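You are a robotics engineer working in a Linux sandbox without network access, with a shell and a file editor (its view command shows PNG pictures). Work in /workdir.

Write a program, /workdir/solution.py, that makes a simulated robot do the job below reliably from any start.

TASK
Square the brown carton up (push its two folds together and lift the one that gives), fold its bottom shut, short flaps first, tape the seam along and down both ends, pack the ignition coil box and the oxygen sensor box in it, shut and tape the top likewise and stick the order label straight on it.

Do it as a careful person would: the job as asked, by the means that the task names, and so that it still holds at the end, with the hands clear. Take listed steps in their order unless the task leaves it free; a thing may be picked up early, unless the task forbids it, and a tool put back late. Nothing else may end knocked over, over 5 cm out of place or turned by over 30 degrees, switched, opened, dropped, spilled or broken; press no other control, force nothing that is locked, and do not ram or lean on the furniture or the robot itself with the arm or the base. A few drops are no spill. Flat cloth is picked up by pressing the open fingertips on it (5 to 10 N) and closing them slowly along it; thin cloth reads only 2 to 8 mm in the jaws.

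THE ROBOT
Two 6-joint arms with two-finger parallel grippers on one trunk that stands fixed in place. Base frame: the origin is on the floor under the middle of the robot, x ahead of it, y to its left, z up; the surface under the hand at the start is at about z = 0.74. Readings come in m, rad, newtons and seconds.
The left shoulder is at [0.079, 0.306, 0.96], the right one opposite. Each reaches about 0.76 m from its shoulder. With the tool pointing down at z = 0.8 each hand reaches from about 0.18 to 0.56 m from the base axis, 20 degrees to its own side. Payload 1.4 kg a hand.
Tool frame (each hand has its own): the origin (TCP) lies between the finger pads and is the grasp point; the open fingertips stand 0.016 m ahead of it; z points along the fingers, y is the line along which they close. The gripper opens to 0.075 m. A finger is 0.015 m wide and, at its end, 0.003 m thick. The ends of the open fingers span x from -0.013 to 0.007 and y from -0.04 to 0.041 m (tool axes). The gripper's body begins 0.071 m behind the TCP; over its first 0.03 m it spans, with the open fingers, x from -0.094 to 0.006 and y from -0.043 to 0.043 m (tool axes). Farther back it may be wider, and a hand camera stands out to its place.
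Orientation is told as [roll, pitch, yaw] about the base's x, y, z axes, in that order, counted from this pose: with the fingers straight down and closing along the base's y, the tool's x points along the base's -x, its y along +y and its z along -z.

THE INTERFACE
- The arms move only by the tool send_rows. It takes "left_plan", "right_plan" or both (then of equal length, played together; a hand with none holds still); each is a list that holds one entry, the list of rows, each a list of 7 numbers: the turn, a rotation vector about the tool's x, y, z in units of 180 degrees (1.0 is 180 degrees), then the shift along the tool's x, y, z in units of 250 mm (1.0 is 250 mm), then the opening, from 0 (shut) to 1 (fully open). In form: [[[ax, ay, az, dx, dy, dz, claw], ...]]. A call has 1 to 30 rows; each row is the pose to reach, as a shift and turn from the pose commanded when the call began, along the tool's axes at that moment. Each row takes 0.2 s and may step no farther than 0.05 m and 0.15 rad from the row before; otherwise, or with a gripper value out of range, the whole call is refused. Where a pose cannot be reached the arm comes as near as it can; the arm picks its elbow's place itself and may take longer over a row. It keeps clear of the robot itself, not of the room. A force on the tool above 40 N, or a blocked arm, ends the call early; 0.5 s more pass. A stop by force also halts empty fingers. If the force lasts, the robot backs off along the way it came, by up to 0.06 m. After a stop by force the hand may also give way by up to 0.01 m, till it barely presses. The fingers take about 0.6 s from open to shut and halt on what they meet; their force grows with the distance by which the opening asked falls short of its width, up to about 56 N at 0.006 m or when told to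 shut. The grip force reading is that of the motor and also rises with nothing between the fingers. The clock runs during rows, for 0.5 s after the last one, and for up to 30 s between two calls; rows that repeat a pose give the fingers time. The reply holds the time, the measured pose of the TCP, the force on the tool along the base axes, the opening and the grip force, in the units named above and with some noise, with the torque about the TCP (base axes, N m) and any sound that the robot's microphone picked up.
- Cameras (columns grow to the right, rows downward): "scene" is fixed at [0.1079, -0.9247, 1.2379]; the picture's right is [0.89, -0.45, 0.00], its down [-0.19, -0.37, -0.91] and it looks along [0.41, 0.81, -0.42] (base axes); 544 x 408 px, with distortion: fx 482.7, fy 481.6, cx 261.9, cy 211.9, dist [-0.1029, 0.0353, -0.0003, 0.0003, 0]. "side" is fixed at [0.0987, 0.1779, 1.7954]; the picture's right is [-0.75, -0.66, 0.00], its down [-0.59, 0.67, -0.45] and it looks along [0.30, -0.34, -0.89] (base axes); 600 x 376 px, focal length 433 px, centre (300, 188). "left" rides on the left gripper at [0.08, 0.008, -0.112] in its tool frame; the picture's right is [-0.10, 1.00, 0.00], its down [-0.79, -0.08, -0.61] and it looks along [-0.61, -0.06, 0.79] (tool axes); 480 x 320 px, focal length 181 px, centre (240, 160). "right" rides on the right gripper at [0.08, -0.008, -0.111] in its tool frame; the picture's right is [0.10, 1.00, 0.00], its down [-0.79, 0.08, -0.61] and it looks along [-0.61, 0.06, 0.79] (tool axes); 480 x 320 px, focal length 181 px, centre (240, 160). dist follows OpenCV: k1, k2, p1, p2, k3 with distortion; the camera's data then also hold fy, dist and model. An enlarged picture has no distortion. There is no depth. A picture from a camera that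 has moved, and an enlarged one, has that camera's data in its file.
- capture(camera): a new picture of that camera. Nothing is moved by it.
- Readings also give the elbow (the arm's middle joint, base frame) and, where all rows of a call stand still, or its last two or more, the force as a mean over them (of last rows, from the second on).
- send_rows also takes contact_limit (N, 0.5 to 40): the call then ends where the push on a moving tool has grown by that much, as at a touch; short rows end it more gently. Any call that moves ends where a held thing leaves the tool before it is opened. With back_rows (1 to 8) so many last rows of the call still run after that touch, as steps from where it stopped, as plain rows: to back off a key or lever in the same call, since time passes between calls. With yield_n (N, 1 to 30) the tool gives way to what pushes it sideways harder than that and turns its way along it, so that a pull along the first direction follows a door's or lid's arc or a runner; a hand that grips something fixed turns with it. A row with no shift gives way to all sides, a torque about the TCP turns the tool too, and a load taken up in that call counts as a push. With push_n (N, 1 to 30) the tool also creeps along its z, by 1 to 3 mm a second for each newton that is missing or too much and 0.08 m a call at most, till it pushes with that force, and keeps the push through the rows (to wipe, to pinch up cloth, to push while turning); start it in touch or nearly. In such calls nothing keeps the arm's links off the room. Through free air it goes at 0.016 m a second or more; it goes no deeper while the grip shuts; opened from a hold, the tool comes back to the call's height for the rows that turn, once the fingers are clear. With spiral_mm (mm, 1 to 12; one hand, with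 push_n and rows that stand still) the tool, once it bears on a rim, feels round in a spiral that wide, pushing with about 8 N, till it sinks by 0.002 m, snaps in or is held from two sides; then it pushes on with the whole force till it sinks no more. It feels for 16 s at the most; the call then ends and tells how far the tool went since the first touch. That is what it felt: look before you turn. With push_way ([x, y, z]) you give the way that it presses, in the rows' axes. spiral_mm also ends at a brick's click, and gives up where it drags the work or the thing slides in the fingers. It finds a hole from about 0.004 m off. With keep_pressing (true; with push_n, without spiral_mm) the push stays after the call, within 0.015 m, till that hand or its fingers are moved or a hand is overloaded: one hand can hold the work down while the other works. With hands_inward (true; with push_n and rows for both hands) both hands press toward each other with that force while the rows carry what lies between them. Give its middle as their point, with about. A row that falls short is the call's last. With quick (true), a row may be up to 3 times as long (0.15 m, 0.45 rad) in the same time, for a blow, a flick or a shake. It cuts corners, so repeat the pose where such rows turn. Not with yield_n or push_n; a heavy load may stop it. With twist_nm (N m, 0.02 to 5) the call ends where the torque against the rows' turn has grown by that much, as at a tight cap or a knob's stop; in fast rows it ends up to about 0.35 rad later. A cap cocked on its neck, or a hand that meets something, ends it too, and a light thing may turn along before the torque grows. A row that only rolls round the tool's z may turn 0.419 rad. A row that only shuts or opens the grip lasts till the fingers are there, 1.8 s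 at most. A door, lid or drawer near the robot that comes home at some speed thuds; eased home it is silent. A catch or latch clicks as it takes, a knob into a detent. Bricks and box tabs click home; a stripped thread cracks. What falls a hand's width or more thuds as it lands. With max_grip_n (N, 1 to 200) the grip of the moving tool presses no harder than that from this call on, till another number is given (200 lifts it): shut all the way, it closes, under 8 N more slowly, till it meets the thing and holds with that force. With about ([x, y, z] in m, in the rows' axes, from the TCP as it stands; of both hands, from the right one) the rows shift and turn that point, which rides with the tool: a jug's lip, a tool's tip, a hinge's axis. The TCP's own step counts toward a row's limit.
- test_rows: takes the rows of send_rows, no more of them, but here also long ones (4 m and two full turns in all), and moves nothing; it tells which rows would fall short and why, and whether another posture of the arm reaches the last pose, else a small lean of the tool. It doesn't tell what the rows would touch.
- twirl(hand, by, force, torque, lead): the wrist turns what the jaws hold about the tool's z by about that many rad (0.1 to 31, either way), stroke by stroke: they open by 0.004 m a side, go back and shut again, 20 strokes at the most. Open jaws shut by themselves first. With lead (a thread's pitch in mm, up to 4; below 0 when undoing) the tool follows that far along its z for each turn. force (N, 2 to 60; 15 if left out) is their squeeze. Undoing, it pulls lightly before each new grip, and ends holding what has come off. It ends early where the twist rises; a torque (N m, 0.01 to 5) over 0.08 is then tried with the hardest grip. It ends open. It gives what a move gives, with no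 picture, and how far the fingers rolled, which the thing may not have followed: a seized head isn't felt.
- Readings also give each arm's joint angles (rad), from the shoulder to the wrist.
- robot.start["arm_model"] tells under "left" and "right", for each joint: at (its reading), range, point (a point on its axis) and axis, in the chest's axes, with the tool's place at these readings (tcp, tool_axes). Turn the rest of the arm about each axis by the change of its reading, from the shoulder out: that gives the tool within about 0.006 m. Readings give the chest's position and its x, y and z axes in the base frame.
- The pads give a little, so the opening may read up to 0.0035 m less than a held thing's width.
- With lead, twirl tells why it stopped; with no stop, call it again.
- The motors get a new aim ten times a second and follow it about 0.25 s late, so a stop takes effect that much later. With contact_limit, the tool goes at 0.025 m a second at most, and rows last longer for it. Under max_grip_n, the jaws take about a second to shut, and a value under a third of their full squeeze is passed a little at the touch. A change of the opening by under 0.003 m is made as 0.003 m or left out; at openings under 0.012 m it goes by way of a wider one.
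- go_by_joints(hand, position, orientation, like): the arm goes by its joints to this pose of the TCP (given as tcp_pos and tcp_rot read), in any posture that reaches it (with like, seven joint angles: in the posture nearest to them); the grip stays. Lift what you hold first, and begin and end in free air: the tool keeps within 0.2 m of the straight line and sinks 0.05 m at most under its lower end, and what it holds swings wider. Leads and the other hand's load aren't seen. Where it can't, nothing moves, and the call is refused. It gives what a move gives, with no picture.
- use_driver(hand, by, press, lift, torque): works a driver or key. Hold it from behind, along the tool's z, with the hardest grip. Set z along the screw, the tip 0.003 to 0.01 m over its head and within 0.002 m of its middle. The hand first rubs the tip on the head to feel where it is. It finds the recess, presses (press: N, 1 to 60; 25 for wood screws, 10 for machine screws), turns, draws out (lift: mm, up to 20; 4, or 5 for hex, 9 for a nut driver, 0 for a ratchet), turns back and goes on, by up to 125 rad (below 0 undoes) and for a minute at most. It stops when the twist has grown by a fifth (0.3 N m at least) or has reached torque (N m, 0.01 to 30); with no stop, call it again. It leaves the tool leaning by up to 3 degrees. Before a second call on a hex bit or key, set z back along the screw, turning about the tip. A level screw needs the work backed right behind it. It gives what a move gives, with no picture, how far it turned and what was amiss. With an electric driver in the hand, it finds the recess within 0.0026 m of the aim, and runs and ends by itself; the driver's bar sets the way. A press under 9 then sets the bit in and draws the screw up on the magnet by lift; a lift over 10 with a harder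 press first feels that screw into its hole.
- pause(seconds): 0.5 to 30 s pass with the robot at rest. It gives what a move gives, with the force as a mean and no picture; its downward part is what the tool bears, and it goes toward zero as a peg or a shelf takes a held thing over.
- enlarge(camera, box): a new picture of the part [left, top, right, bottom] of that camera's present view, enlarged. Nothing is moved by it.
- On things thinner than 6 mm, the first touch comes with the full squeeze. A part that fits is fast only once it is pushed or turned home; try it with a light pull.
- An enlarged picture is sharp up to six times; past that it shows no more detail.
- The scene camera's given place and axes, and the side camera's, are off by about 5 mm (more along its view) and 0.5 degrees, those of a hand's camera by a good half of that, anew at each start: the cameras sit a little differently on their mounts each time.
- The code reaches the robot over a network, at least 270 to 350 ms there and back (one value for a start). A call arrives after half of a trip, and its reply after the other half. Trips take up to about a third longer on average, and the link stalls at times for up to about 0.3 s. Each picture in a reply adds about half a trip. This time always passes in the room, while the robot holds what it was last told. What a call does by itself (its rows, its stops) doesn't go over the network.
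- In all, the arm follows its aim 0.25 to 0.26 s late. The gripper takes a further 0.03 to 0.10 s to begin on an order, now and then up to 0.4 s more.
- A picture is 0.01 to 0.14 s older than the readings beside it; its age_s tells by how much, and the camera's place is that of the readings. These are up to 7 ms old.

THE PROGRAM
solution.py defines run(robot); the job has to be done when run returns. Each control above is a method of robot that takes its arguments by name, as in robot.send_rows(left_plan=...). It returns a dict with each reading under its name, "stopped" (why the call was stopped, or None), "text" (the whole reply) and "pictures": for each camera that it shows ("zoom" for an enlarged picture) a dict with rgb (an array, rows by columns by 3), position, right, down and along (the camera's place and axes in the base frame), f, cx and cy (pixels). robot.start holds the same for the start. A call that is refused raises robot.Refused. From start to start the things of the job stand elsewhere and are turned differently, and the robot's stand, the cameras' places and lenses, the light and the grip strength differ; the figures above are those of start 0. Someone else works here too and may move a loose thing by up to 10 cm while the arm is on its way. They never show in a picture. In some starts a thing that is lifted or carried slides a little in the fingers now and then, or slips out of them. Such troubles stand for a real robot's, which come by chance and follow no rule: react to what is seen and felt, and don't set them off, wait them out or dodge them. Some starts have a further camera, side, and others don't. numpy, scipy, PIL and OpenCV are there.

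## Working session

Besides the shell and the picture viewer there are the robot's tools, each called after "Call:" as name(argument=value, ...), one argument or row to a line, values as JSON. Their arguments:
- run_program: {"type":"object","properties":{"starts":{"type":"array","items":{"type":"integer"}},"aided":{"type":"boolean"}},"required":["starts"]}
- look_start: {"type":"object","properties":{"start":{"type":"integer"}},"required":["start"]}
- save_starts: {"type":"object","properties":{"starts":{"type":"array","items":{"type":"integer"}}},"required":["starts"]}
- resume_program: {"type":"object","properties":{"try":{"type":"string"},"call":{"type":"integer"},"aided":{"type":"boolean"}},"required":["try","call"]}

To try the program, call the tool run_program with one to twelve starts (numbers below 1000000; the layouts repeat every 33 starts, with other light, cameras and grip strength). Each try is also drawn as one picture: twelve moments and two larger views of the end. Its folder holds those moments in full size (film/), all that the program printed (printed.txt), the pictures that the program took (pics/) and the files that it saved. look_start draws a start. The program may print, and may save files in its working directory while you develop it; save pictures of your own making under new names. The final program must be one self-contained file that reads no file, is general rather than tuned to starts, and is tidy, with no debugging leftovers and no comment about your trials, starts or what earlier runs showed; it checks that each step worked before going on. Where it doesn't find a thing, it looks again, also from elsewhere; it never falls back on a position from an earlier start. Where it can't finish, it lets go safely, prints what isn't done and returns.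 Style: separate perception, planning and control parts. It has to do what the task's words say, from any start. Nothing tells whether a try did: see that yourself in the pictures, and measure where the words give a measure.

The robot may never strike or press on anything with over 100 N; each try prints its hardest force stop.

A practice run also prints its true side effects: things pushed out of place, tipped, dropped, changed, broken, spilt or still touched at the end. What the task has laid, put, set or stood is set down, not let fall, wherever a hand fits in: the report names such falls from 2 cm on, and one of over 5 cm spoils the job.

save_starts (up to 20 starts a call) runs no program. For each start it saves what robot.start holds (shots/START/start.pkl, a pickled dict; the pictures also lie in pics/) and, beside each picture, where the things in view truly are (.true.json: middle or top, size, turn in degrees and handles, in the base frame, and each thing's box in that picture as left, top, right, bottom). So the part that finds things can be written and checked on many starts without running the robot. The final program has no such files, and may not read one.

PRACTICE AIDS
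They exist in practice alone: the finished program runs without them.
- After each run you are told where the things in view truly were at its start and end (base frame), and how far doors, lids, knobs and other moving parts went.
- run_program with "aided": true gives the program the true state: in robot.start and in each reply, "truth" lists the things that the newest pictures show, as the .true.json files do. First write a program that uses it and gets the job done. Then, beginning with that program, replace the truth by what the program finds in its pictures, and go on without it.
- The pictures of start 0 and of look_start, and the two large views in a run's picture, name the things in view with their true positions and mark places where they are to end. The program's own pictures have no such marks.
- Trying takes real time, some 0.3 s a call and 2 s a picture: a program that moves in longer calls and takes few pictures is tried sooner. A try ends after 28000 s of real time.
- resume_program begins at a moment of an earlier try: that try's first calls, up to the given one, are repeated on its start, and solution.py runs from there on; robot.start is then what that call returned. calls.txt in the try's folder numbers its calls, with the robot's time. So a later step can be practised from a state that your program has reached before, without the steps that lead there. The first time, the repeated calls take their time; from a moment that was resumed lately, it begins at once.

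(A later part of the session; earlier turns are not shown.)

Call:
run_program(
  starts=[1,2,3,4,7,8,10,17,24,29],
  aided=true,
)

```text
start 1: the program ran to its end; ended at 4385 s after 2560 calls; force stops 0; side effects: none; picture: runs/062_start1/film.png
truly, at the start (base frame, m): brown carton middle [0.512, -0.194, 0.742], turned -119.0 degrees; ignition coil box middle [0.449, 0.082, 0.762], turned -153.0 degrees; brown carton inside top [0.472, -0.173, 0.818], turned -119.0 degrees; oxygen sensor box middle [0.689, -0.012, 0.76], turned -177.0 degrees; order label middle [0.682, 0.136, 0.815], turned -83.0 degrees; brown carton back bottom flap middle [0.362, -0.283, 0.751], turned to 0.0 degrees (shut 90.0, open 0.0); brown carton front bottom flap middle [0.434, -0.152, 0.742], turned to 0.0 degrees (shut 90.0, open 0.0); brown carton left bottom flap middle [0.452, -0.127, 0.748], turned to 0.0 degrees (shut 90.0, open 0.0); brown carton back wall middle [0.439, -0.326, 0.751], turned to 178.0 degrees (shut 90.0, open 0.0); brown carton left wall middle [0.526, -0.168, 0.748], turned to 2.0 degrees (shut 90.0, open 0.0); brown carton back top flap middle [0.517, -0.368, 0.751], turned to 0.0 degrees (shut 90.0, open 0.0); brown carton front top flap middle [0.589, -0.237, 0.742], turned to 0.0 degrees (shut 90.0, open 0.0); brown carton left top flap middle [0.6, -0.209, 0.748], turned to 0.0 degrees (shut 90.0, open 0.0)
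truly, at the end (base frame, m): ignition coil box middle [0.471, 0.451, 0.762], turned 175.0 degrees; brown carton inside top [0.489, 0.305, 0.818], turned -100.0 degrees; oxygen sensor box middle [0.689, -0.012, 0.76], turned -177.0 degrees; order label middle [0.682, 0.136, 0.815], turned -83.0 degrees; brown carton back bottom flap middle [0.424, 0.192, 0.83], turned to 0.6 degrees (shut 90.0, open 0.0); brown carton back wall middle [0.511, 0.176, 0.831], turned to 145.4 degrees (shut 90.0, open 0.0); brown carton right bottom flap middle [0.42, 0.147, 0.785], turned to -0.1 degrees (shut 90.0, open 0.0); brown carton right wall middle [0.503, 0.132, 0.785], turned to 34.6 degrees (shut 90.0, open 0.0); brown carton back top flap middle [0.598, 0.16, 0.83], turned to 1.2 degrees (shut 90.0, open 0.0); brown carton right top flap middle [0.587, 0.117, 0.785], turned to -0.1 degrees (shut 90.0, open 0.0); red tape gun middle [0.475, -0.529, 0.769], turned -15.0 degrees; brown carton left bottom flap middle [0.457, 0.356, 0.788], turned to 0.1 degrees (shut 90.0, open 0.0); brown carton front bottom flap middle [0.445, 0.313, 0.742], turned to 0.6 degrees (shut 90.0, open 0.0); brown carton left wall middle [0.541, 0.341, 0.788], turned to 34.6 degrees (shut 90.0, open 0.0)
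truly, parts that move: brown carton back bottom flap turns from 90 (shut) to 0 (open) degrees: 0 at the start, 0 to 0.6 on the way, 0.6 at the end; brown carton front bottom flap turns from 90 (shut) to 0 (open) degrees: 0 at the start, 0 to 0.7 on the way, 0.6 at the end; brown carton left bottom flap turns from 90 (shut) to 0 (open) degrees: 0 at the start, 0 to 0.1 on the way, 0.1 at the end; brown carton back wall turns from 90 (shut) to 0 (open) degrees: 178 at the start, 78.7 to 178 on the way, 145.4 at the end; brown carton left wall turns from 90 (shut) to 0 (open) degrees: 2 at the start, 2 to 101.3 on the way, 34.6 at the end; brown carton back top flap turns from 90 (shut) to 0 (open) degrees: 0 at the start, 0 to 1.4 on the way, 1.2 at the end; brown carton front top flap turns from 90 (shut) to 0 (open) degrees: 0 at the start, 0 to 0.2 on the way, 0.1 at the end; brown carton left top flap turns from 90 (shut) to 0 (open) degrees: 0 at the start, 0 to 2.4 on the way, 1 at the end
gnition coil box is not to be seen
Trying to pack the second box: the ignition coil box is not to be seen
Trying to pack the second box: the ignition coil box is not to be seen
Trying to pack the second box: the ignition coil box is not to be seen
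Trying to pack the second box: the ignition coil box is not to be seen
Trying to pack the second box: the ignition coil box is not to be seen
Trying to fold the right top flap: a pose is out of the left hand's reach
Trying to fold the right top flap: a pose is out of the left hand's reach
Trying to fold the right top flap: a pose is out of the left hand's reach
Trying to fold the right top flap: a pose is out of the left hand's reach
Trying to fold the right top flap: a pose is out of the left hand's reach
Trying to fold the left top flap: a pose is out of the left hand's reach
Trying to fold the left top flap: a pose is out of the left hand's reach
Trying to fold the left top flap: a pose is out of the left hand's reach
Trying to fold the left top flap: a pose is out of the left hand's reach
Trying to fold the left top flap: a pose is out of the left hand's reach
Trying to fold the front top flap: a pose is out of the left hand's reach
Trying to fold the front top flap: a pose is out of the left hand's reach
Trying to fold the front top flap: a pose is out of the left hand's reach
Trying to fold the front top flap: a pose is out of the left hand's reach
Trying to fold the front top flap: a pose is out of the left hand's reach
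Trying to fold the back top flap: a pose is out of the left hand's reach
Trying to fold the back top flap: a pose is out of the left hand's reach
Trying to fold the back top flap: a pose is out of the left hand's reach
Trying to fold the back top flap: a pose is out of the left hand's reach
Trying to fold the back top flap: a pose is out of the left hand's reach
Trying to tape the top: a pose is out of the left hand's reach
Trying to tape the top: a pose is out of the left hand's reach
Trying to tape the top: a pose is out of the left hand's reach
Trying to tape the top: a pose is out of the left hand's reach
Trying to tape the top: a pose is out of the left hand's reach
Trying to stick the label on: a pose is out of the left hand's reach
Trying to stick the label on: the order label is not to be seen
Trying to stick the label on: the order label is not to be seen
Trying to stick the label on: the order label is not to be seen
Trying to stick the label on: the order label is not to be seen

start 2: the program ran to its end; ended at 2200 s after 865 calls; force stops 8, the hardest at 44 N; side effects: none; picture: runs/062_start2/film.png
truly, at the start (base frame, m): ignition coil box middle [0.455, 0.0, 0.762], turned -40.0 degrees; brown carton inside top [0.493, -0.214, 0.818], turned -128.0 degrees; oxygen sensor box middle [0.501, 0.156, 0.76], turned 51.0 degrees; order label middle [0.686, 0.059, 0.815], turned -113.0 degrees; brown carton back bottom flap middle [0.365, -0.304, 0.751], turned to 0.0 degrees (shut 90.0, open 0.0); brown carton front bottom flap middle [0.459, -0.187, 0.742], turned to 0.0 degrees (shut 90.0, open 0.0); brown carton left bottom flap middle [0.48, -0.166, 0.748], turned to 0.0 degrees (shut 90.0, open 0.0); brown carton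 back wall middle [0.435, -0.36, 0.751], turned to 178.0 degrees (shut 90.0, open 0.0); brown carton left wall middle [0.547, -0.218, 0.748], turned to 2.0 degrees (shut 90.0, open 0.0); brown carton back top flap middle [0.505, -0.415, 0.751], turned to 0.0 degrees (shut 90.0, open 0.0); brown carton front top flap middle [0.598, -0.297, 0.742], turned to 0.0 degrees (shut 90.0, open 0.0); brown carton left top flap middle [0.613, -0.271, 0.748], turned to 0.0 degrees (shut 90.0, open 0.0)
truly, at the end (base frame, m): brown carton middle [0.467, -0.059, 0.792], turned -40.0 degrees; oxygen sensor box middle [0.442, 0.066, 0.76], turned -29.0 degrees; order label middle [0.39, -0.149, 0.845], turned -129.0 degrees; brown carton back top flap middle [0.393, -0.148, 0.843], turned to 90.2 degrees (shut 90.0, open 0.0); brown carton back wall middle [0.369, -0.177, 0.792], turned to 90.1 degrees (shut 90.0, open 0.0); brown carton right top flap middle [0.471, -0.162, 0.839], turned to 89.9 degrees (shut 90.0, open 0.0); brown carton left top flap middle [0.365, -0.074, 0.839], turned to 89.9 degrees (shut 90.0, open 0.0); brown carton front top flap middle [0.442, -0.088, 0.843], turned to 90.2 degrees (shut 90.0, open 0.0); brown carton right wall middle [0.5, -0.186, 0.792], turned to 89.9 degrees (shut 90.0, open 0.0); brown carton left wall middle [0.335, -0.05, 0.792], turned to 89.9 degrees (shut 90.0, open 0.0)
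truly, parts that move: brown carton back bottom flap turns from 90 (shut) to 0 (open) degrees: 0 at the start, -11.1 to 90.3 on the way, 90 at the end; brown carton front bottom flap turns from 90 (shut) to 0 (open) degrees: 0 at the start, -0.6 to 90.3 on the way, 89.8 at the end; brown carton left bottom flap turns from 90 (shut) to 0 (open) degrees: 0 at the start, 0 to 134.5 on the way, 89.7 at the end; brown carton back wall turns from 90 (shut) to 0 (open) degrees: 178 at the start, 45 to 178 on the way, 90.1 at the end; brown carton left wall turns from 90 (shut) to 0 (open) degrees: 2 at the start, 2 to 135 on the way, 89.9 at the end; brown carton back top flap turns from 90 (shut) to 0 (open) degrees: 0 at the start, -2.4 to 90.3 on the way, 90.2 at the end; brown carton front top flap turns from 90 (shut) to 0 (open) degrees: 0 at the start, -2.2 to 90.3 on the way, 90.2 at the end; brown carton left top flap turns from 90 (shut) to 0 (open) degrees: 0 at the start, 0 to 120.8 on the way, 89.9 at the end
Trying to lay the gun ready: the tape gun lay where no hand could grip it
Trying to pack the first box: stopped in row 3 (right hand): the held thing left the tool; the commanded pose is now the measured one
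Trying to pack the first box: stopped in row 27 (right hand): the force on the tool passed its limit at 44 N (the readings are from after the stop); the commanded pose is now the measured one
Trying to pack the first box: stopped in row 27 (right hand): the force on the tool passed its limit at 43 N (the readings are from after the stop); the commanded pose is now the measured one
Trying to pack the first box: stopped in row 27 (right hand): the force on the tool passed its limit at 44 N (the readings are from after the stop); the commanded pose is now the measured one
Trying to pack the first box: stopped in row 27 (right hand): the force on the tool passed its limit at 43 N (the readings are from after the stop); the commanded pose is now the measured one
Trying to pack the second box: stopped in row 27 (right hand): the force on the tool passed its limit at 44 N (the readings are from after the stop); the commanded pose is now the measured one
Trying to pack the second box: stopped in row 27 (right hand): the force on the tool passed its limit at 44 N (the readings are from after the stop); the commanded pose is now the measured one
Trying to pack the second box: stopped in row 27 (right hand): the force on the tool passed its limit at 43 N (the readings are from after the stop); the commanded pose is now the measured one
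Trying to pack the second box: an arm fell short of its aim
Trying to pack the second box: stopped in row 27 (right hand): the force on the tool passed its limit at 43 N (the readings are from after the stop); the commanded pose is now the measured one
Trying to fold the left top flap: the flap has sprung back
Trying to fold the left top flap: the flap has sprung back
Trying to fold the left top flap: the flap has sprung back
Trying to put the gun back: a pose is out of the right hand's reach
Trying to put the gun back: the tape gun lay where no hand could grip it

start 3: the program ran to its end; ended at 9126 s after 2524 calls; force stops 2, the hardest at 40 N; side effects: none; picture: runs/062_start3/film.png
truly, at the start (base frame, m): ignition coil box middle [0.389, 0.324, 0.762], turned 121.0 degrees; brown carton inside top [0.468, 0.01, 0.818], turned -96.0 degrees; oxygen sensor box middle [0.353, 0.149, 0.76], turned 93.0 degrees; order label middle [0.514, 0.231, 0.815], turned -89.0 degrees; brown carton back bottom flap middle [0.409, -0.135, 0.751], turned to 0.0 degrees (shut 90.0, open 0.0); brown carton front bottom flap middle [0.424, 0.014, 0.742], turned to 0.0 degrees (shut 90.0, open 0.0); brown carton right bottom flap middle [0.41, -0.165, 0.744], turned to -0.0 degrees (shut 90.0, open 0.0); brown carton left bottom flap middle [0.431, 0.044, 0.748], turned to 0.0 degrees (shut 90.0, open 0.0); label feeder middle [0.547, 0.232, 0.777], turned -89.0 degrees; brown carton back wall middle [0.498, -0.144, 0.751], turned to 178.0 degrees (shut 90.0, open 0.0); brown carton right wall middle [0.495, -0.174, 0.744], turned to 2.0 degrees (shut 90.0, open 0.0); brown carton left wall middle [0.515, 0.035, 0.748], turned to 2.0 degrees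 (shut 90.0, open 0.0); brown carton back top flap middle [0.586, -0.153, 0.751], turned to 0.0 degrees (shut 90.0, open 0.0); brown carton right top flap middle [0.579, -0.182, 0.744], turned to -0.0 degrees (shut 90.0, open 0.0); brown carton front top flap middle [0.601, -0.003, 0.742], turned to 0.0 degrees (shut 90.0, open 0.0); brown carton left top flap middle [0.6, 0.027, 0.748], turned to 0.0 degrees (shut 90.0, open 0.0)
truly, at the end (base frame, m): brown carton middle [0.254, -0.442, 0.742], turned -110.0 degrees; ignition coil box middle [0.389, 0.324, 0.762], turned 121.0 degrees; oxygen sensor box middle [0.521, -0.416, 0.76], turned -66.0 degrees; order label middle [0.367, 0.093, 0.74], turned 121.0 degrees; brown carton left wall middle [0.285, -0.359, 0.817], turned to 76.1 degrees (shut 90.0, open 0.0); brown carton left top flap middle [0.364, -0.389, 0.817], turned to 1.1 degrees (shut 90.0, open 0.0); brown carton back wall middle [0.241, -0.475, 0.891], turned to 103.9 degrees (shut 90.0, open 0.0); brown carton back top flap middle [0.325, -0.506, 0.891], turned to 0.1 degrees (shut 90.0, open 0.0); brown carton left bottom flap middle [0.205, -0.328, 0.817], turned to -1.2 degrees (shut 90.0, open 0.0); brown carton back bottom flap middle [0.158, -0.445, 0.891], turned to 0.6 degrees (shut 90.0, open 0.0); brown carton front top flap middle [0.337, -0.473, 0.742], turned to 1.0 degrees (shut 90.0, open 0.0); brown carton front bottom flap middle [0.17, -0.411, 0.742], turned to 0.6 degrees (shut 90.0, open 0.0); brown carton right wall middle [0.21, -0.559, 0.816], turned to 76.1 degrees (shut 90.0, open 0.0); brown carton right top flap middle [0.29, -0.588, 0.816], turned to 0.6 degrees (shut 90.0, open 0.0); brown carton right bottom flap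 middle [0.131, -0.53, 0.816], turned to -1.4 degrees (shut 90.0, open 0.0); label feeder middle [0.547, 0.232, 0.777], turned -89.0 degrees
truly, parts that move: brown carton back bottom flap turns from 90 (shut) to 0 (open) degrees: 0 at the start, -10.9 to 0.6 on the way, 0.6 at the end; brown carton front bottom flap turns from 90 (shut) to 0 (open) degrees: 0 at the start, -0.1 to 3.3 on the way, 0.6 at the end; brown carton right bottom flap turns from 90 (shut) to 0 (open) degrees: -0 at the start, -1.5 to -0 on the way, -1.4 at the end; brown carton left bottom flap turns from 90 (shut) to 0 (open) degrees: 0 at the start, -2 to 3.8 on the way, -1.2 at the end; brown carton back wall turns from 90 (shut) to 0 (open) degrees: 178 at the start, 45 to 178 on the way, 103.9 at the end; brown carton right wall turns from 90 (shut) to 0 (open) degrees: 2 at the start, 2 to 135 on the way, 76.1 at the end; brown carton left wall turns from 90 (shut) to 0 (open) degrees: 2 at the start, 2 to 135 on the way, 76.1 at the end; brown carton back top flap turns from 90 (shut) to 0 (open) degrees: 0 at the start, 0 to 3 on the way, 0.1 at the end
o pack the first box: stopped in row 21 (right hand): the held thing left the tool; the commanded pose is now the measured one
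Trying to pack the second box: the oxygen sensor box lay where no hand could grip it
Trying to pack the second box: the carton is not to be seen
Trying to pack the second box: the carton is not to be seen
Trying to pack the second box: the carton is not to be seen
Trying to pack the second box: the oxygen sensor box lay where no hand could grip it
Trying to fold the right top flap: an arm fell short of its aim
Trying to fold the right top flap: an arm fell short of its aim
Trying to fold the right top flap: an arm fell short of its aim
Trying to fold the right top flap: an arm fell short of its aim
Trying to fold the right top flap: an arm fell short of its aim
Trying to fold the left top flap: an arm fell short of its aim
Trying to fold the left top flap: an arm fell short of its aim
Trying to fold the left top flap: an arm fell short of its aim
Trying to fold the left top flap: a pose is out of the left hand's reach
Trying to fold the left top flap: a pose is out of the left hand's reach
Trying to fold the front top flap: a pose is out of the left hand's reach
Trying to fold the front top flap: a pose is out of the left hand's reach
Trying to fold the front top flap: a pose is out of the left hand's reach
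Trying to fold the front top flap: a pose is out of the left hand's reach
Trying to fold the front top flap: a pose is out of the left hand's reach
Trying to fold the back top flap: a pose is out of the left hand's reach
Trying to fold the back top flap: a pose is out of the left hand's reach
Trying to fold the back top flap: a pose is out of the left hand's reach
Trying to fold the back top flap: an arm fell short of its aim
Trying to fold the back top flap: an arm fell short of its aim
Trying to tape the top: an arm fell short of its aim
Trying to tape the top: an arm fell short of its aim
Trying to tape the top: an arm fell short of its aim
Trying to tape the top: an arm fell short of its aim
Trying to tape the top: an arm fell short of its aim
Trying to stick the label on: an arm fell short of its aim
Trying to stick the label on: the order label is not to be seen
Trying to stick the label on: the order label is not to be seen
Trying to stick the label on: the order label is not to be seen
Trying to stick the label on: the order label is not to be seen
Trying to put the gun back: the tape gun lay where no hand could grip it

start 4: the program ran to its end; ended at 5094 s after 1713 calls; force stops 1, the hardest at 42 N; side effects: none; picture: runs/062_start4/film.png
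truly, at the start (base frame, m): brown carton middle [0.407, 0.028, 0.742], turned -101.0 degrees; ignition coil box middle [0.364, 0.204, 0.762], turned -164.0 degrees; brown carton inside top [0.363, 0.036, 0.818], turned -101.0 degrees; oxygen sensor box middle [0.566, 0.155, 0.76], turned 10.0 degrees; order label middle [0.607, 0.27, 0.815], turned -64.0 degrees; brown carton back bottom flap middle [0.291, -0.102, 0.751], turned to 0.0 degrees (shut 90.0, open 0.0); brown carton right bottom flap middle [0.289, -0.132, 0.744], turned to -0.0 degrees (shut 90.0, open 0.0); brown carton back wall middle [0.378, -0.119, 0.751], turned to 178.0 degrees (shut 90.0, open 0.0); brown carton front bottom flap middle [0.32, 0.045, 0.742], turned to 0.0 degrees (shut 90.0, open 0.0); brown carton right wall middle [0.372, -0.149, 0.744], turned to 2.0 degrees (shut 90.0, open 0.0); brown carton left bottom flap middle [0.33, 0.074, 0.748], turned to 0.0 degrees (shut 90.0, open 0.0); brown carton left wall middle [0.413, 0.057, 0.748], turned to 2.0 degrees (shut 90.0, open 0.0); brown carton back top flap middle [0.465, -0.136, 0.751], turned to 0.0 degrees (shut 90.0, open 0.0); brown carton right top flap middle [0.456, -0.165, 0.744], turned to -0.0 degrees (shut 90.0, open 0.0); label feeder middle [0.637, 0.284, 0.777], turned -64.0 degrees; brown carton left top flap middle [0.496, 0.041, 0.748], turned to 0.0 degrees (shut 90.0, open 0.0)
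truly, at the end (base frame, m): brown carton middle [0.602, 0.025, 0.762], turned -171.0 degrees; ignition coil box middle [0.345, 0.165, 0.762], turned 165.0 degrees; brown carton inside top [0.597, 0.055, 0.845], turned -171.0 degrees; oxygen sensor box middle [0.567, 0.156, 0.76], turned 11.0 degrees; order label middle [0.607, 0.27, 0.815], turned -64.0 degrees; brown carton back bottom flap middle [0.449, 0.081, 0.826], turned to 1.1 degrees (shut 90.0, open 0.0); brown carton right bottom flap middle [0.415, 0.077, 0.799], turned to -0.7 degrees (shut 90.0, open 0.0); brown carton back wall middle [0.462, -0.005, 0.812], turned to 161.6 degrees (shut 90.0, open 0.0); brown carton right wall middle [0.427, -0.006, 0.785], turned to 18.4 degrees (shut 90.0, open 0.0); brown carton back top flap middle [0.476, -0.092, 0.797], turned to 0.1 degrees (shut 90.0, open 0.0); red tape gun middle [0.528, -0.368, 0.769], turned 18.0 degrees; brown carton right top flap middle [0.44, -0.089, 0.771], turned to 0.4 degrees (shut 90.0, open 0.0); brown carton front bottom flap middle [0.588, 0.111, 0.777], turned to 1.3 degrees (shut 90.0, open 0.0); brown carton left bottom flap middle [0.624, 0.108, 0.803], turned to -0.6 degrees (shut 90.0, open 0.0); brown carton left wall middle [0.636, 0.025, 0.789], turned to 18.4 degrees (shut 90.0, open 0.0)
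truly, parts that move: brown carton back bottom flap turns from 90 (shut) to 0 (open) degrees: 0 at the start, -10.4 to 11.6 on the way, 1.1 at the end; brown carton right bottom flap turns from 90 (shut) to 0 (open) degrees: -0 at the start, -1.1 to 5.4 on the way, -0.7 at the end; brown carton back wall turns from 90 (shut) to 0 (open) degrees: 178 at the start, 45 to 178 on the way, 161.6 at the end; brown carton front bottom flap turns from 90 (shut) to 0 (open) degrees: 0 at the start, -0.6 to 1.3 on the way, 1.3 at the end; brown carton right wall turns from 90 (shut) to 0 (open) degrees: 2 at the start, 2 to 135 on the way, 18.4 at the end; brown carton left bottom flap turns from 90 (shut) to 0 (open) degrees: 0 at the start, -1.3 to 2.9 on the way, -0.6 at the end; brown carton left wall turns from 90 (shut) to 0 (open) degrees: 2 at the start, 2 to 135 on the way, 18.4 at the end; brown carton back top flap turns from 90 (shut) to 0 (open) degrees: 0 at the start, -4.9 to 8 on the way, 0.1 at the end
t of its aim
Trying to pack the first box: an arm fell short of its aim
Trying to pack the first box: an arm fell short of its aim
Trying to pack the first box: an arm fell short of its aim
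Trying to pack the second box: an arm fell short of its aim
Trying to pack the second box: an arm fell short of its aim
Trying to pack the second box: an arm fell short of its aim
Trying to pack the second box: an arm fell short of its aim
Trying to pack the second box: an arm fell short of its aim
Trying to fold the right top flap: an arm fell short of its aim
Trying to fold the right top flap: an arm fell short of its aim
Trying to fold the right top flap: an arm fell short of its aim
Trying to fold the right top flap: an arm fell short of its aim
Trying to fold the right top flap: an arm fell short of its aim
Trying to fold the left top flap: an arm fell short of its aim
Trying to fold the left top flap: an arm fell short of its aim
Trying to fold the left top flap: an arm fell short of its aim
Trying to fold the left top flap: an arm fell short of its aim
Trying to fold the left top flap: an arm fell short of its aim
Trying to fold the front top flap: an arm fell short of its aim
Trying to fold the front top flap: an arm fell short of its aim
Trying to fold the front top flap: a pose is out of the left hand's reach
Trying to fold the front top flap: a pose is out of the left hand's reach
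Trying to fold the front top flap: a pose is out of the left hand's reach
Trying to fold the back top flap: a pose is out of the left hand's reach
Trying to fold the back top flap: a pose is out of the left hand's reach
Trying to fold the back top flap: a pose is out of the left hand's reach
Trying to fold the back top flap: a pose is out of the left hand's reach
Trying to fold the back top flap: a pose is out of the left hand's reach
Trying to tape the top: a pose is out of the left hand's reach
Trying to tape the top: a pose is out of the left hand's reach
Trying to tape the top: a pose is out of the left hand's reach
Trying to tape the top: a pose is out of the left hand's reach
Trying to tape the top: a pose is out of the left hand's reach
Trying to stick the label on: a pose is out of the left hand's reach
Trying to stick the label on: a pose is out of the left hand's reach
Trying to stick the label on: a pose is out of the left hand's reach
Trying to stick the label on: a pose is out of the left hand's reach
Trying to stick the label on: a pose is out of the left hand's reach

start 7: the program ran to its end; ended at 898 s after 428 calls; force stops 0; side effects: none; picture: runs/062_start7/film.png
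truly, at the start (base frame, m): ignition coil box middle [0.326, 0.003, 0.762], turned 90.0 degrees; brown carton inside top [0.44, -0.219, 0.818], turned -148.0 degrees; oxygen sensor box middle [0.446, -0.021, 0.76], turned -178.0 degrees; order label middle [0.527, 0.134, 0.815], turned -93.0 degrees; brown carton back bottom flap middle [0.29, -0.261, 0.751], turned to 0.0 degrees (shut 90.0, open 0.0); brown carton right bottom flap middle [0.267, -0.281, 0.744], turned to -0.0 degrees (shut 90.0, open 0.0); brown carton back wall middle [0.337, -0.337, 0.751], turned to 178.0 degrees (shut 90.0, open 0.0); brown carton right wall middle [0.312, -0.353, 0.744], turned to 2.0 degrees (shut 90.0, open 0.0); brown carton front bottom flap middle [0.417, -0.182, 0.742], turned to 0.0 degrees (shut 90.0, open 0.0); brown carton left bottom flap middle [0.444, -0.169, 0.748], turned to 0.0 degrees (shut 90.0, open 0.0); brown carton left wall middle [0.49, -0.241, 0.748], turned to 2.0 degrees (shut 90.0, open 0.0); brown carton back top flap middle [0.385, -0.412, 0.751], turned to 0.0 degrees (shut 90.0, open 0.0); brown carton right top flap middle [0.357, -0.424, 0.744], turned to -0.0 degrees (shut 90.0, open 0.0); brown carton front top flap middle [0.511, -0.332, 0.742], turned to 0.0 degrees (shut 90.0, open 0.0); brown carton left top flap middle [0.535, -0.313, 0.748], turned to 0.0 degrees (shut 90.0, open 0.0); label feeder middle [0.56, 0.132, 0.777], turned -93.0 degrees
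truly, at the end (base frame, m): brown carton middle [0.496, -0.203, 0.792], turned -77.0 degrees; ignition coil box middle [0.373, 0.139, 0.762], turned 165.0 degrees; brown carton inside top [0.421, -0.22, 0.748], turned -77.0 degrees; oxygen sensor box middle [0.437, 0.217, 0.76], turned 164.0 degrees; order label middle [0.527, 0.134, 0.815], turned -93.0 degrees; brown carton left top flap middle [0.398, -0.118, 0.877], turned to 1.5 degrees (shut 90.0, open 0.0); label feeder middle [0.56, 0.132, 0.777], turned -93.0 degrees; brown carton left wall middle [0.397, -0.117, 0.792], turned to 88.7 degrees (shut 90.0, open 0.0); brown carton front top flap middle [0.495, -0.203, 0.881], turned to 0.4 degrees (shut 90.0, open 0.0); brown carton back top flap middle [0.347, -0.24, 0.881], turned to 1.2 degrees (shut 90.0, open 0.0); brown carton left bottom flap middle [0.407, -0.154, 0.746], turned to 90.0 degrees (shut 90.0, open 0.0); brown carton back wall middle [0.346, -0.24, 0.792], turned to 91.3 degrees (shut 90.0, open 0.0); brown carton front bottom flap middle [0.458, -0.211, 0.742], turned to 90.2 degrees (shut 90.0, open 0.0)
truly, parts that move: brown carton back bottom flap turns from 90 (shut) to 0 (open) degrees: 0 at the start, -11 to 90.3 on the way, 90.3 at the end; brown carton right bottom flap turns from 90 (shut) to 0 (open) degrees: -0 at the start, -0 to 135.3 on the way, 90 at the end; brown carton back wall turns from 90 (shut) to 0 (open) degrees: 178 at the start, 45 to 178 on the way, 91.3 at the end; brown carton right wall turns from 90 (shut) to 0 (open) degrees: 2 at the start, 2 to 135 on the way, 88.7 at the end; brown carton front bottom flap turns from 90 (shut) to 0 (open) degrees: 0 at the start, -0.2 to 90.3 on the way, 90.2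 at the end; brown carton left bottom flap turns from 90 (shut) to 0 (open) degrees: 0 at the start, 0 to 133.5 on the way, 90 at the end; brown carton left wall turns from 90 (shut) to 0 (open) degrees: 2 at the start, 2 to 135 on the way, 88.7 at the end; brown carton back top flap turns from 90 (shut) to 0 (open) degrees: 0 at the start, 0 to 1.3 on the way, 1.2 at the end
hort of its aim
Trying to pack the first box: an arm fell short of its aim
Trying to pack the second box: an arm fell short of its aim
Trying to pack the second box: an arm fell short of its aim
Trying to pack the second box: an arm fell short of its aim
Trying to pack the second box: an arm fell short of its aim
Trying to pack the second box: an arm fell short of its aim
Trying to fold the right top flap: a pose is out of the left hand's reach
Trying to fold the right top flap: an arm fell short of its aim
Trying to fold the right top flap: an arm fell short of its aim
Trying to fold the right top flap: an arm fell short of its aim
Trying to fold the right top flap: an arm fell short of its aim
Trying to fold the left top flap: an arm fell short of its aim
Trying to fold the left top flap: an arm fell short of its aim
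Trying to fold the left top flap: an arm fell short of its aim
Trying to fold the left top flap: an arm fell short of its aim
Trying to fold the left top flap: an arm fell short of its aim
Trying to fold the front top flap: an arm fell short of its aim
Trying to fold the front top flap: an arm fell short of its aim
Trying to fold the front top flap: an arm fell short of its aim
Trying to fold the front top flap: an arm fell short of its aim
Trying to fold the front top flap: an arm fell short of its aim
Trying to fold the back top flap: an arm fell short of its aim
Trying to fold the back top flap: an arm fell short of its aim
Trying to fold the back top flap: an arm fell short of its aim
Trying to fold the back top flap: an arm fell short of its aim
Trying to fold the back top flap: an arm fell short of its aim
Trying to tape the top: an arm fell short of its aim
Trying to tape the top: an arm fell short of its aim
Trying to tape the top: an arm fell short of its aim
Trying to tape the top: an arm fell short of its aim
Trying to tape the top: an arm fell short of its aim
Trying to stick the label on: an arm fell short of its aim
Trying to stick the label on: an arm fell short of its aim
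Trying to stick the label on: an arm fell short of its aim
Trying to stick the label on: an arm fell short of its aim
Trying to stick the label on: an arm fell short of its aim
Trying to put the gun back: an arm fell short of its aim
Trying to put the gun back: an arm fell short of its aim
Trying to put the gun back: an arm fell short of its aim
Trying to put the gun back: an arm fell short of its aim
Trying to put the gun back: an arm fell short of its aim

start 8: the program ran to its end; ended at 1505 s after 621 calls; force stops 1, the hardest at 40 N; side effects: none; picture: runs/062_start8/film.png
truly, at the start (base frame, m): brown carton middle [0.452, -0.275, 0.742], turned -105.0 degrees; ignition coil box middle [0.394, 0.082, 0.762], turned 89.0 degrees; brown carton inside top [0.408, -0.263, 0.818], turned -105.0 degrees; oxygen sensor box middle [0.476, -0.075, 0.76], turned 127.0 degrees; order label middle [0.621, 0.02, 0.815], turned -131.0 degrees; brown carton back bottom flap middle [0.327, -0.397, 0.751], turned to 0.0 degrees (shut 90.0, open 0.0); brown carton front bottom flap middle [0.366, -0.252, 0.742], turned to 0.0 degrees (shut 90.0, open 0.0); brown carton left bottom flap middle [0.377, -0.224, 0.748], turned to 0.0 degrees (shut 90.0, open 0.0); brown carton right bottom flap middle [0.323, -0.427, 0.744], turned to -0.0 degrees (shut 90.0, open 0.0); brown carton back wall middle [0.413, -0.42, 0.751], turned to 178.0 degrees (shut 90.0, open 0.0); brown carton left wall middle [0.459, -0.246, 0.748], turned to 2.0 degrees (shut 90.0, open 0.0); brown carton right wall middle [0.405, -0.449, 0.744], turned to 2.0 degrees (shut 90.0, open 0.0); brown carton back top flap middle [0.499, -0.442, 0.751], turned to 0.0 degrees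 (shut 90.0, open 0.0); brown carton front top flap middle [0.537, -0.298, 0.742], turned to 0.0 degrees (shut 90.0, open 0.0); brown carton left top flap middle [0.541, -0.267, 0.748], turned to 0.0 degrees (shut 90.0, open 0.0); brown carton right top flap middle [0.488, -0.471, 0.744], turned to -0.0 degrees (shut 90.0, open 0.0)
truly, at the end (base frame, m): brown carton middle [0.437, -0.056, 0.792], turned -58.0 degrees; oxygen sensor box middle [0.584, 0.094, 0.76], turned 137.0 degrees; order label middle [0.332, -0.117, 0.845], turned -149.0 degrees; brown carton right top flap middle [0.407, -0.155, 0.839], turned to 89.9 degrees (shut 90.0, open 0.0); brown carton left top flap middle [0.336, -0.038, 0.839], turned to 89.9 degrees (shut 90.0, open 0.0); brown carton back top flap middle [0.339, -0.117, 0.843], turned to 90.2 degrees (shut 90.0, open 0.0); brown carton front top flap middle [0.404, -0.076, 0.843], turned to 90.2 degrees (shut 90.0, open 0.0); brown carton right wall middle [0.427, -0.187, 0.792], turned to 89.6 degrees (shut 90.0, open 0.0); brown carton back wall middle [0.306, -0.137, 0.792], turned to 90.4 degrees (shut 90.0, open 0.0); brown carton left wall middle [0.315, -0.005, 0.792], turned to 89.6 degrees (shut 90.0, open 0.0); label feeder middle [0.646, -0.001, 0.777], turned -131.0 degrees
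truly, parts that move: brown carton back bottom flap turns from 90 (shut) to 0 (open) degrees: 0 at the start, -11.4 to 90.3 on the way, 90 at the end; brown carton front bottom flap turns from 90 (shut) to 0 (open) degrees: 0 at the start, -0.3 to 90.3 on the way, 90 at the end; brown carton left bottom flap turns from 90 (shut) to 0 (open) degrees: 0 at the start, 0 to 134.5 on the way, 89.7 at the end; brown carton right bottom flap turns from 90 (shut) to 0 (open) degrees: -0 at the start, -0 to 135.2 on the way, 89.7 at the end; brown carton back wall turns from 90 (shut) to 0 (open) degrees: 178 at the start, 45 to 178 on the way, 90.4 at the end; brown carton left wall turns from 90 (shut) to 0 (open) degrees: 2 at the start, 2 to 135 on the way, 89.6 at the end; brown carton right wall turns from 90 (shut) to 0 (open) degrees: 2 at the start, 2 to 135 on the way, 89.6 at the end; brown carton back top flap turns from 90 (shut) to 0 (open) degrees: 0 at the start, -0.3 to 90.3 on the way, 90.2 at the end
Trying to make room: the oxygen sensor box is not to be seen
Trying to square the carton up: stopped in row 19 (right hand): the force on the tool passed its limit at 40 N (the readings are from after the stop); the commanded pose is now the measured one
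Trying to pack the second box: the oxygen sensor box is not to be seen
Trying to pack the second box: the oxygen sensor box is not to be seen
Trying to pack the second box: the oxygen sensor box is not to be seen
Trying to pack the second box: the oxygen sensor box is not to be seen
Trying to pack the second box: the oxygen sensor box is not to be seen
Trying to stick the label on: the order label is not to be seen

start 10: the program ran to its end; ended at 1135 s after 412 calls; force stops 0; side effects: none; picture: runs/062_start10/film.png
truly, at the start (base frame, m): brown carton middle [0.362, -0.159, 0.742], turned -91.0 degrees; ignition coil box middle [0.342, 0.225, 0.762], turned -71.0 degrees; brown carton inside top [0.317, -0.158, 0.818], turned -91.0 degrees; oxygen sensor box middle [0.366, 0.058, 0.76], turned 12.0 degrees; order label middle [0.48, 0.223, 0.815], turned -80.0 degrees; brown carton left bottom flap middle [0.278, -0.127, 0.748], turned to 0.0 degrees (shut 90.0, open 0.0); brown carton left wall middle [0.363, -0.129, 0.748], turned to 2.0 degrees (shut 90.0, open 0.0); brown carton front bottom flap middle [0.273, -0.157, 0.742], turned to 0.0 degrees (shut 90.0, open 0.0); brown carton left top flap middle [0.447, -0.131, 0.748], turned to 0.0 degrees (shut 90.0, open 0.0); brown carton front top flap middle [0.451, -0.161, 0.742], turned to 0.0 degrees (shut 90.0, open 0.0); brown carton back bottom flap middle [0.27, -0.307, 0.751], turned to 0.0 degrees (shut 90.0, open 0.0); brown carton back wall middle [0.359, -0.309, 0.751], turned to 178.0 degrees (shut 90.0, open 0.0); brown carton right bottom flap middle [0.273, -0.337, 0.744], turned to -0.0 degrees (shut 90.0, open 0.0); brown carton right wall middle [0.358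, -0.339, 0.744], turned to 2.0 degrees (shut 90.0, open 0.0); brown carton back top flap middle [0.447, -0.311, 0.751], turned to 0.0 degrees (shut 90.0, open 0.0); label feeder middle [0.513, 0.229, 0.777], turned -80.0 degrees
truly, at the end (base frame, m): brown carton middle [0.467, -0.053, 0.792], turned -40.0 degrees; order label middle [0.39, -0.139, 0.845], turned -130.0 degrees; brown carton back top flap middle [0.393, -0.142, 0.843], turned to 90.2 degrees (shut 90.0, open 0.0); brown carton right top flap middle [0.47, -0.157, 0.839], turned to 89.9 degrees (shut 90.0, open 0.0); brown carton back wall middle [0.369, -0.171, 0.792], turned to 90.8 degrees (shut 90.0, open 0.0); brown carton left top flap middle [0.366, -0.067, 0.839], turned to 89.9 degrees (shut 90.0, open 0.0); brown carton front top flap middle [0.442, -0.082, 0.843], turned to 90.2 degrees (shut 90.0, open 0.0); brown carton right wall middle [0.499, -0.181, 0.792], turned to 89.2 degrees (shut 90.0, open 0.0); brown carton left wall middle [0.336, -0.042, 0.792], turned to 89.2 degrees (shut 90.0, open 0.0); label feeder middle [0.513, 0.229, 0.777], turned -80.0 degrees; red tape gun middle [0.437, -0.572, 0.769], turned 11.0 degrees; leaflet middle [0.698, -0.227, 0.873], turned -78.0 degrees
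truly, parts that move: brown carton left bottom flap turns from 90 (shut) to 0 (open) degrees: 0 at the start, 0 to 133.8 on the way, 89.7 at the end; brown carton left wall turns from 90 (shut) to 0 (open) degrees: 2 at the start, 2 to 135 on the way, 89.2 at the end; brown carton front bottom flap turns from 90 (shut) to 0 (open) degrees: 0 at the start, -0.6 to 90.3 on the way, 90 at the end; brown carton left top flap turns from 90 (shut) to 0 (open) degrees: 0 at the start, 0 to 126.6 on the way, 89.9 at the end; brown carton front top flap turns from 90 (shut) to 0 (open) degrees: 0 at the start, 0 to 90.3 on the way, 90.2 at the end; brown carton back bottom flap turns from 90 (shut) to 0 (open) degrees: 0 at the start, -11.1 to 90.3 on the way, 90 at the end; brown carton back wall turns from 90 (shut) to 0 (open) degrees: 178 at the start, 45 to 178 on the way, 90.8 at the end; brown carton right bottom flap turns from 90 (shut) to 0 (open) degrees: -0 at the start, -0 to 134.5 on the way, 89.7 at the end

start 17: the program ran to its end; ended at 6902 s after 1666 calls; force stops 0; side effects: none; picture: runs/062_start17/film.png
truly, at the start (base frame, m): brown carton middle [0.494, -0.172, 0.742], turned -70.0 degrees; ignition coil box middle [0.502, 0.119, 0.762], turned -113.0 degrees; brown carton inside top [0.452, -0.187, 0.818], turned -70.0 degrees; oxygen sensor box middle [0.668, -0.002, 0.76], turned -137.0 degrees; order label middle [0.657, 0.19, 0.815], turned -111.0 degrees; brown carton left bottom flap middle [0.404, -0.172, 0.748], turned to 0.0 degrees (shut 90.0, open 0.0); brown carton front bottom flap middle [0.411, -0.202, 0.742], turned to 0.0 degrees (shut 90.0, open 0.0); brown carton left wall middle [0.484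, -0.143, 0.748], turned to 2.0 degrees (shut 90.0, open 0.0); brown carton back bottom flap middle [0.462, -0.343, 0.751], turned to 0.0 degrees (shut 90.0, open 0.0); brown carton left top flap middle [0.564, -0.114, 0.748], turned to 0.0 degrees (shut 90.0, open 0.0); brown carton front top flap middle [0.578, -0.141, 0.742], turned to 0.0 degrees (shut 90.0, open 0.0); brown carton right bottom flap middle [0.476, -0.37, 0.744], turned to -0.0 degrees (shut 90.0, open 0.0); brown carton back wall middle [0.546, -0.312, 0.751], turned to 178.0 degrees (shut 90.0, open 0.0); brown carton right wall middle [0.556, -0.341, 0.744], turned to 2.0 degrees (shut 90.0, open 0.0); brown carton back top flap middle [0.629, -0.282, 0.751], turned to 0.0 degrees (shut 90.0, open 0.0)
truly, at the end (base frame, m): brown carton middle [0.494, -0.21, 0.875], turned -78.0 degrees; ignition coil box middle [0.529, -0.021, 0.762], turned 147.0 degrees; brown carton inside top [0.461, -0.217, 0.793], turned -78.0 degrees; oxygen sensor box middle [0.668, -0.002, 0.76], turned -137.0 degrees; order label middle [0.657, 0.19, 0.815], turned -111.0 degrees; brown carton front top flap middle [0.441, -0.221, 0.945], turned to 1.6 degrees (shut 90.0, open 0.0); brown carton right top flap middle [0.406, -0.338, 0.896], turned to 0.0 degrees (shut 90.0, open 0.0); brown carton back top flap middle [0.323, -0.247, 0.853], turned to 1.2 degrees (shut 90.0, open 0.0); brown carton left top flap middle [0.362, -0.13, 0.896], turned to 1.1 degrees (shut 90.0, open 0.0); brown carton right wall middle [0.456, -0.328, 0.829], turned to 89.6 degrees (shut 90.0, open 0.0); brown carton back wall middle [0.375, -0.236, 0.782], turned to 90.4 degrees (shut 90.0, open 0.0); brown carton right bottom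 flap middle [0.477, -0.284, 0.79], turned to 87.4 degrees (shut 90.0, open 0.0); brown carton left wall middle [0.412, -0.118, 0.829], turned to 89.6 degrees (shut 90.0, open 0.0); brown carton left bottom flap middle [0.449, -0.15, 0.79], turned to 87.3 degrees (shut 90.0, open 0.0); brown carton front bottom flap middle [0.515, -0.206, 0.798], turned to 51.6 degrees (shut 90.0, open 0.0); brown carton back bottom flap middle [0.442, -0.222, 0.742], turned to 52.6 degrees (shut 90.0, open 0.0)
truly, parts that move: brown carton left bottom flap turns from 90 (shut) to 0 (open) degrees: 0 at the start, 0 to 135.1 on the way, 87.3 at the end; brown carton front bottom flap turns from 90 (shut) to 0 (open) degrees: 0 at the start, 0 to 90.3 on the way, 51.6 at the end; brown carton left wall turns from 90 (shut) to 0 (open) degrees: 2 at the start, 2 to 135 on the way, 89.6 at the end; brown carton back bottom flap turns from 90 (shut) to 0 (open) degrees: 0 at the start, -10.9 to 90.9 on the way, 52.6 at the end; brown carton left top flap turns from 90 (shut) to 0 (open) degrees: 0 at the start, 0 to 3.9 on the way, 1.1 at the end; brown carton front top flap turns from 90 (shut) to 0 (open) degrees: 0 at the start, -3.5 to 2.5 on the way, 1.6 at the end; brown carton right bottom flap turns from 90 (shut) to 0 (open) degrees: -0 at the start, -0 to 134.6 on the way, 87.4 at the end; brown carton back wall turns from 90 (shut) to 0 (open) degrees: 178 at the start, 45 to 178 on the way, 90.4 at the end
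it over: the carton is not to be seen
Trying to pack the first box: the carton is not to be seen
Trying to pack the first box: the carton is not to be seen
Trying to pack the first box: the carton is not to be seen
Trying to pack the first box: the carton is not to be seen
Trying to pack the first box: the ignition coil box is not in the jaws
Trying to pack the second box: the carton is not to be seen
Trying to pack the second box: the carton is not to be seen
Trying to pack the second box: the carton is not to be seen
Trying to pack the second box: the carton is not to be seen
Trying to pack the second box: the carton is not to be seen
Trying to fold the right top flap: the carton is not to be seen
Trying to fold the right top flap: the carton is not to be seen
Trying to fold the right top flap: the carton is not to be seen
Trying to fold the right top flap: the carton is not to be seen
Trying to fold the right top flap: the carton is not to be seen
Trying to fold the left top flap: the carton is not to be seen
Trying to fold the left top flap: the carton is not to be seen
Trying to fold the left top flap: the carton is not to be seen
Trying to fold the left top flap: the carton is not to be seen
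Trying to fold the left top flap: the carton is not to be seen
Trying to fold the front top flap: the carton is not to be seen
Trying to fold the front top flap: the carton is not to be seen
Trying to fold the front top flap: the carton is not to be seen
Trying to fold the front top flap: the carton is not to be seen
Trying to fold the front top flap: the carton is not to be seen
Trying to fold the back top flap: the carton is not to be seen
Trying to fold the back top flap: the carton is not to be seen
Trying to fold the back top flap: the carton is not to be seen
Trying to fold the back top flap: the carton is not to be seen
Trying to fold the back top flap: the carton is not to be seen
Trying to tape the top: the carton is not to be seen
Trying to tape the top: the carton is not to be seen
Trying to tape the top: the carton is not to be seen
Trying to tape the top: the carton is not to be seen
Trying to tape the top: the carton is not to be seen
Trying to stick the label on: the order label is not to be seen
Trying to stick the label on: the order label is not to be seen
Trying to stick the label on: the order label is not to be seen
Trying to stick the label on: the order label is not to be seen
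Trying to stick the label on: the order label is not to be seen

start 24: the program ran to its end; ended at 4645 s after 1535 calls; force stops 0; side effects: wj sensor box on the floor; wj sensor box was dropped, not set down; picture: runs/062_start24/film.png
truly, at the start (base frame, m): brown carton middle [0.464, -0.144, 0.742], turned -12.0 degrees; ignition coil box middle [0.38, 0.105, 0.762], turned -92.0 degrees; brown carton inside top [0.454, -0.188, 0.818], turned -12.0 degrees; oxygen sensor box middle [0.519, 0.093, 0.76], turned -91.0 degrees; order label middle [0.589, 0.087, 0.815], turned -92.0 degrees; brown carton left wall middle [0.434, -0.138, 0.748], turned to 2.0 degrees (shut 90.0, open 0.0); brown carton left bottom flap middle [0.416, -0.221, 0.748], turned to 0.0 degrees (shut 90.0, open 0.0); brown carton left top flap middle [0.452, -0.055, 0.748], turned to 0.0 degrees (shut 90.0, open 0.0); brown carton front bottom flap middle [0.445, -0.231, 0.742], turned to 0.0 degrees (shut 90.0, open 0.0); brown carton front top flap middle [0.482, -0.058, 0.742], turned to 0.0 degrees (shut 90.0, open 0.0); brown carton back wall middle [0.61, -0.176, 0.751], turned to 178.0 degrees (shut 90.0, open 0.0); brown carton back bottom flap middle [0.591, -0.263, 0.751], turned to 0.0 degrees (shut 90.0, open 0.0); brown carton back top flap middle [0.629, -0.089, 0.751], turned to 0.0 degrees (shut 90.0, open 0.0); brown carton right bottom flap middle [0.622, -0.266, 0.744], turned to -0.0 degrees (shut 90.0, open 0.0); label feeder middle [0.622, 0.086, 0.777], turned -92.0 degrees
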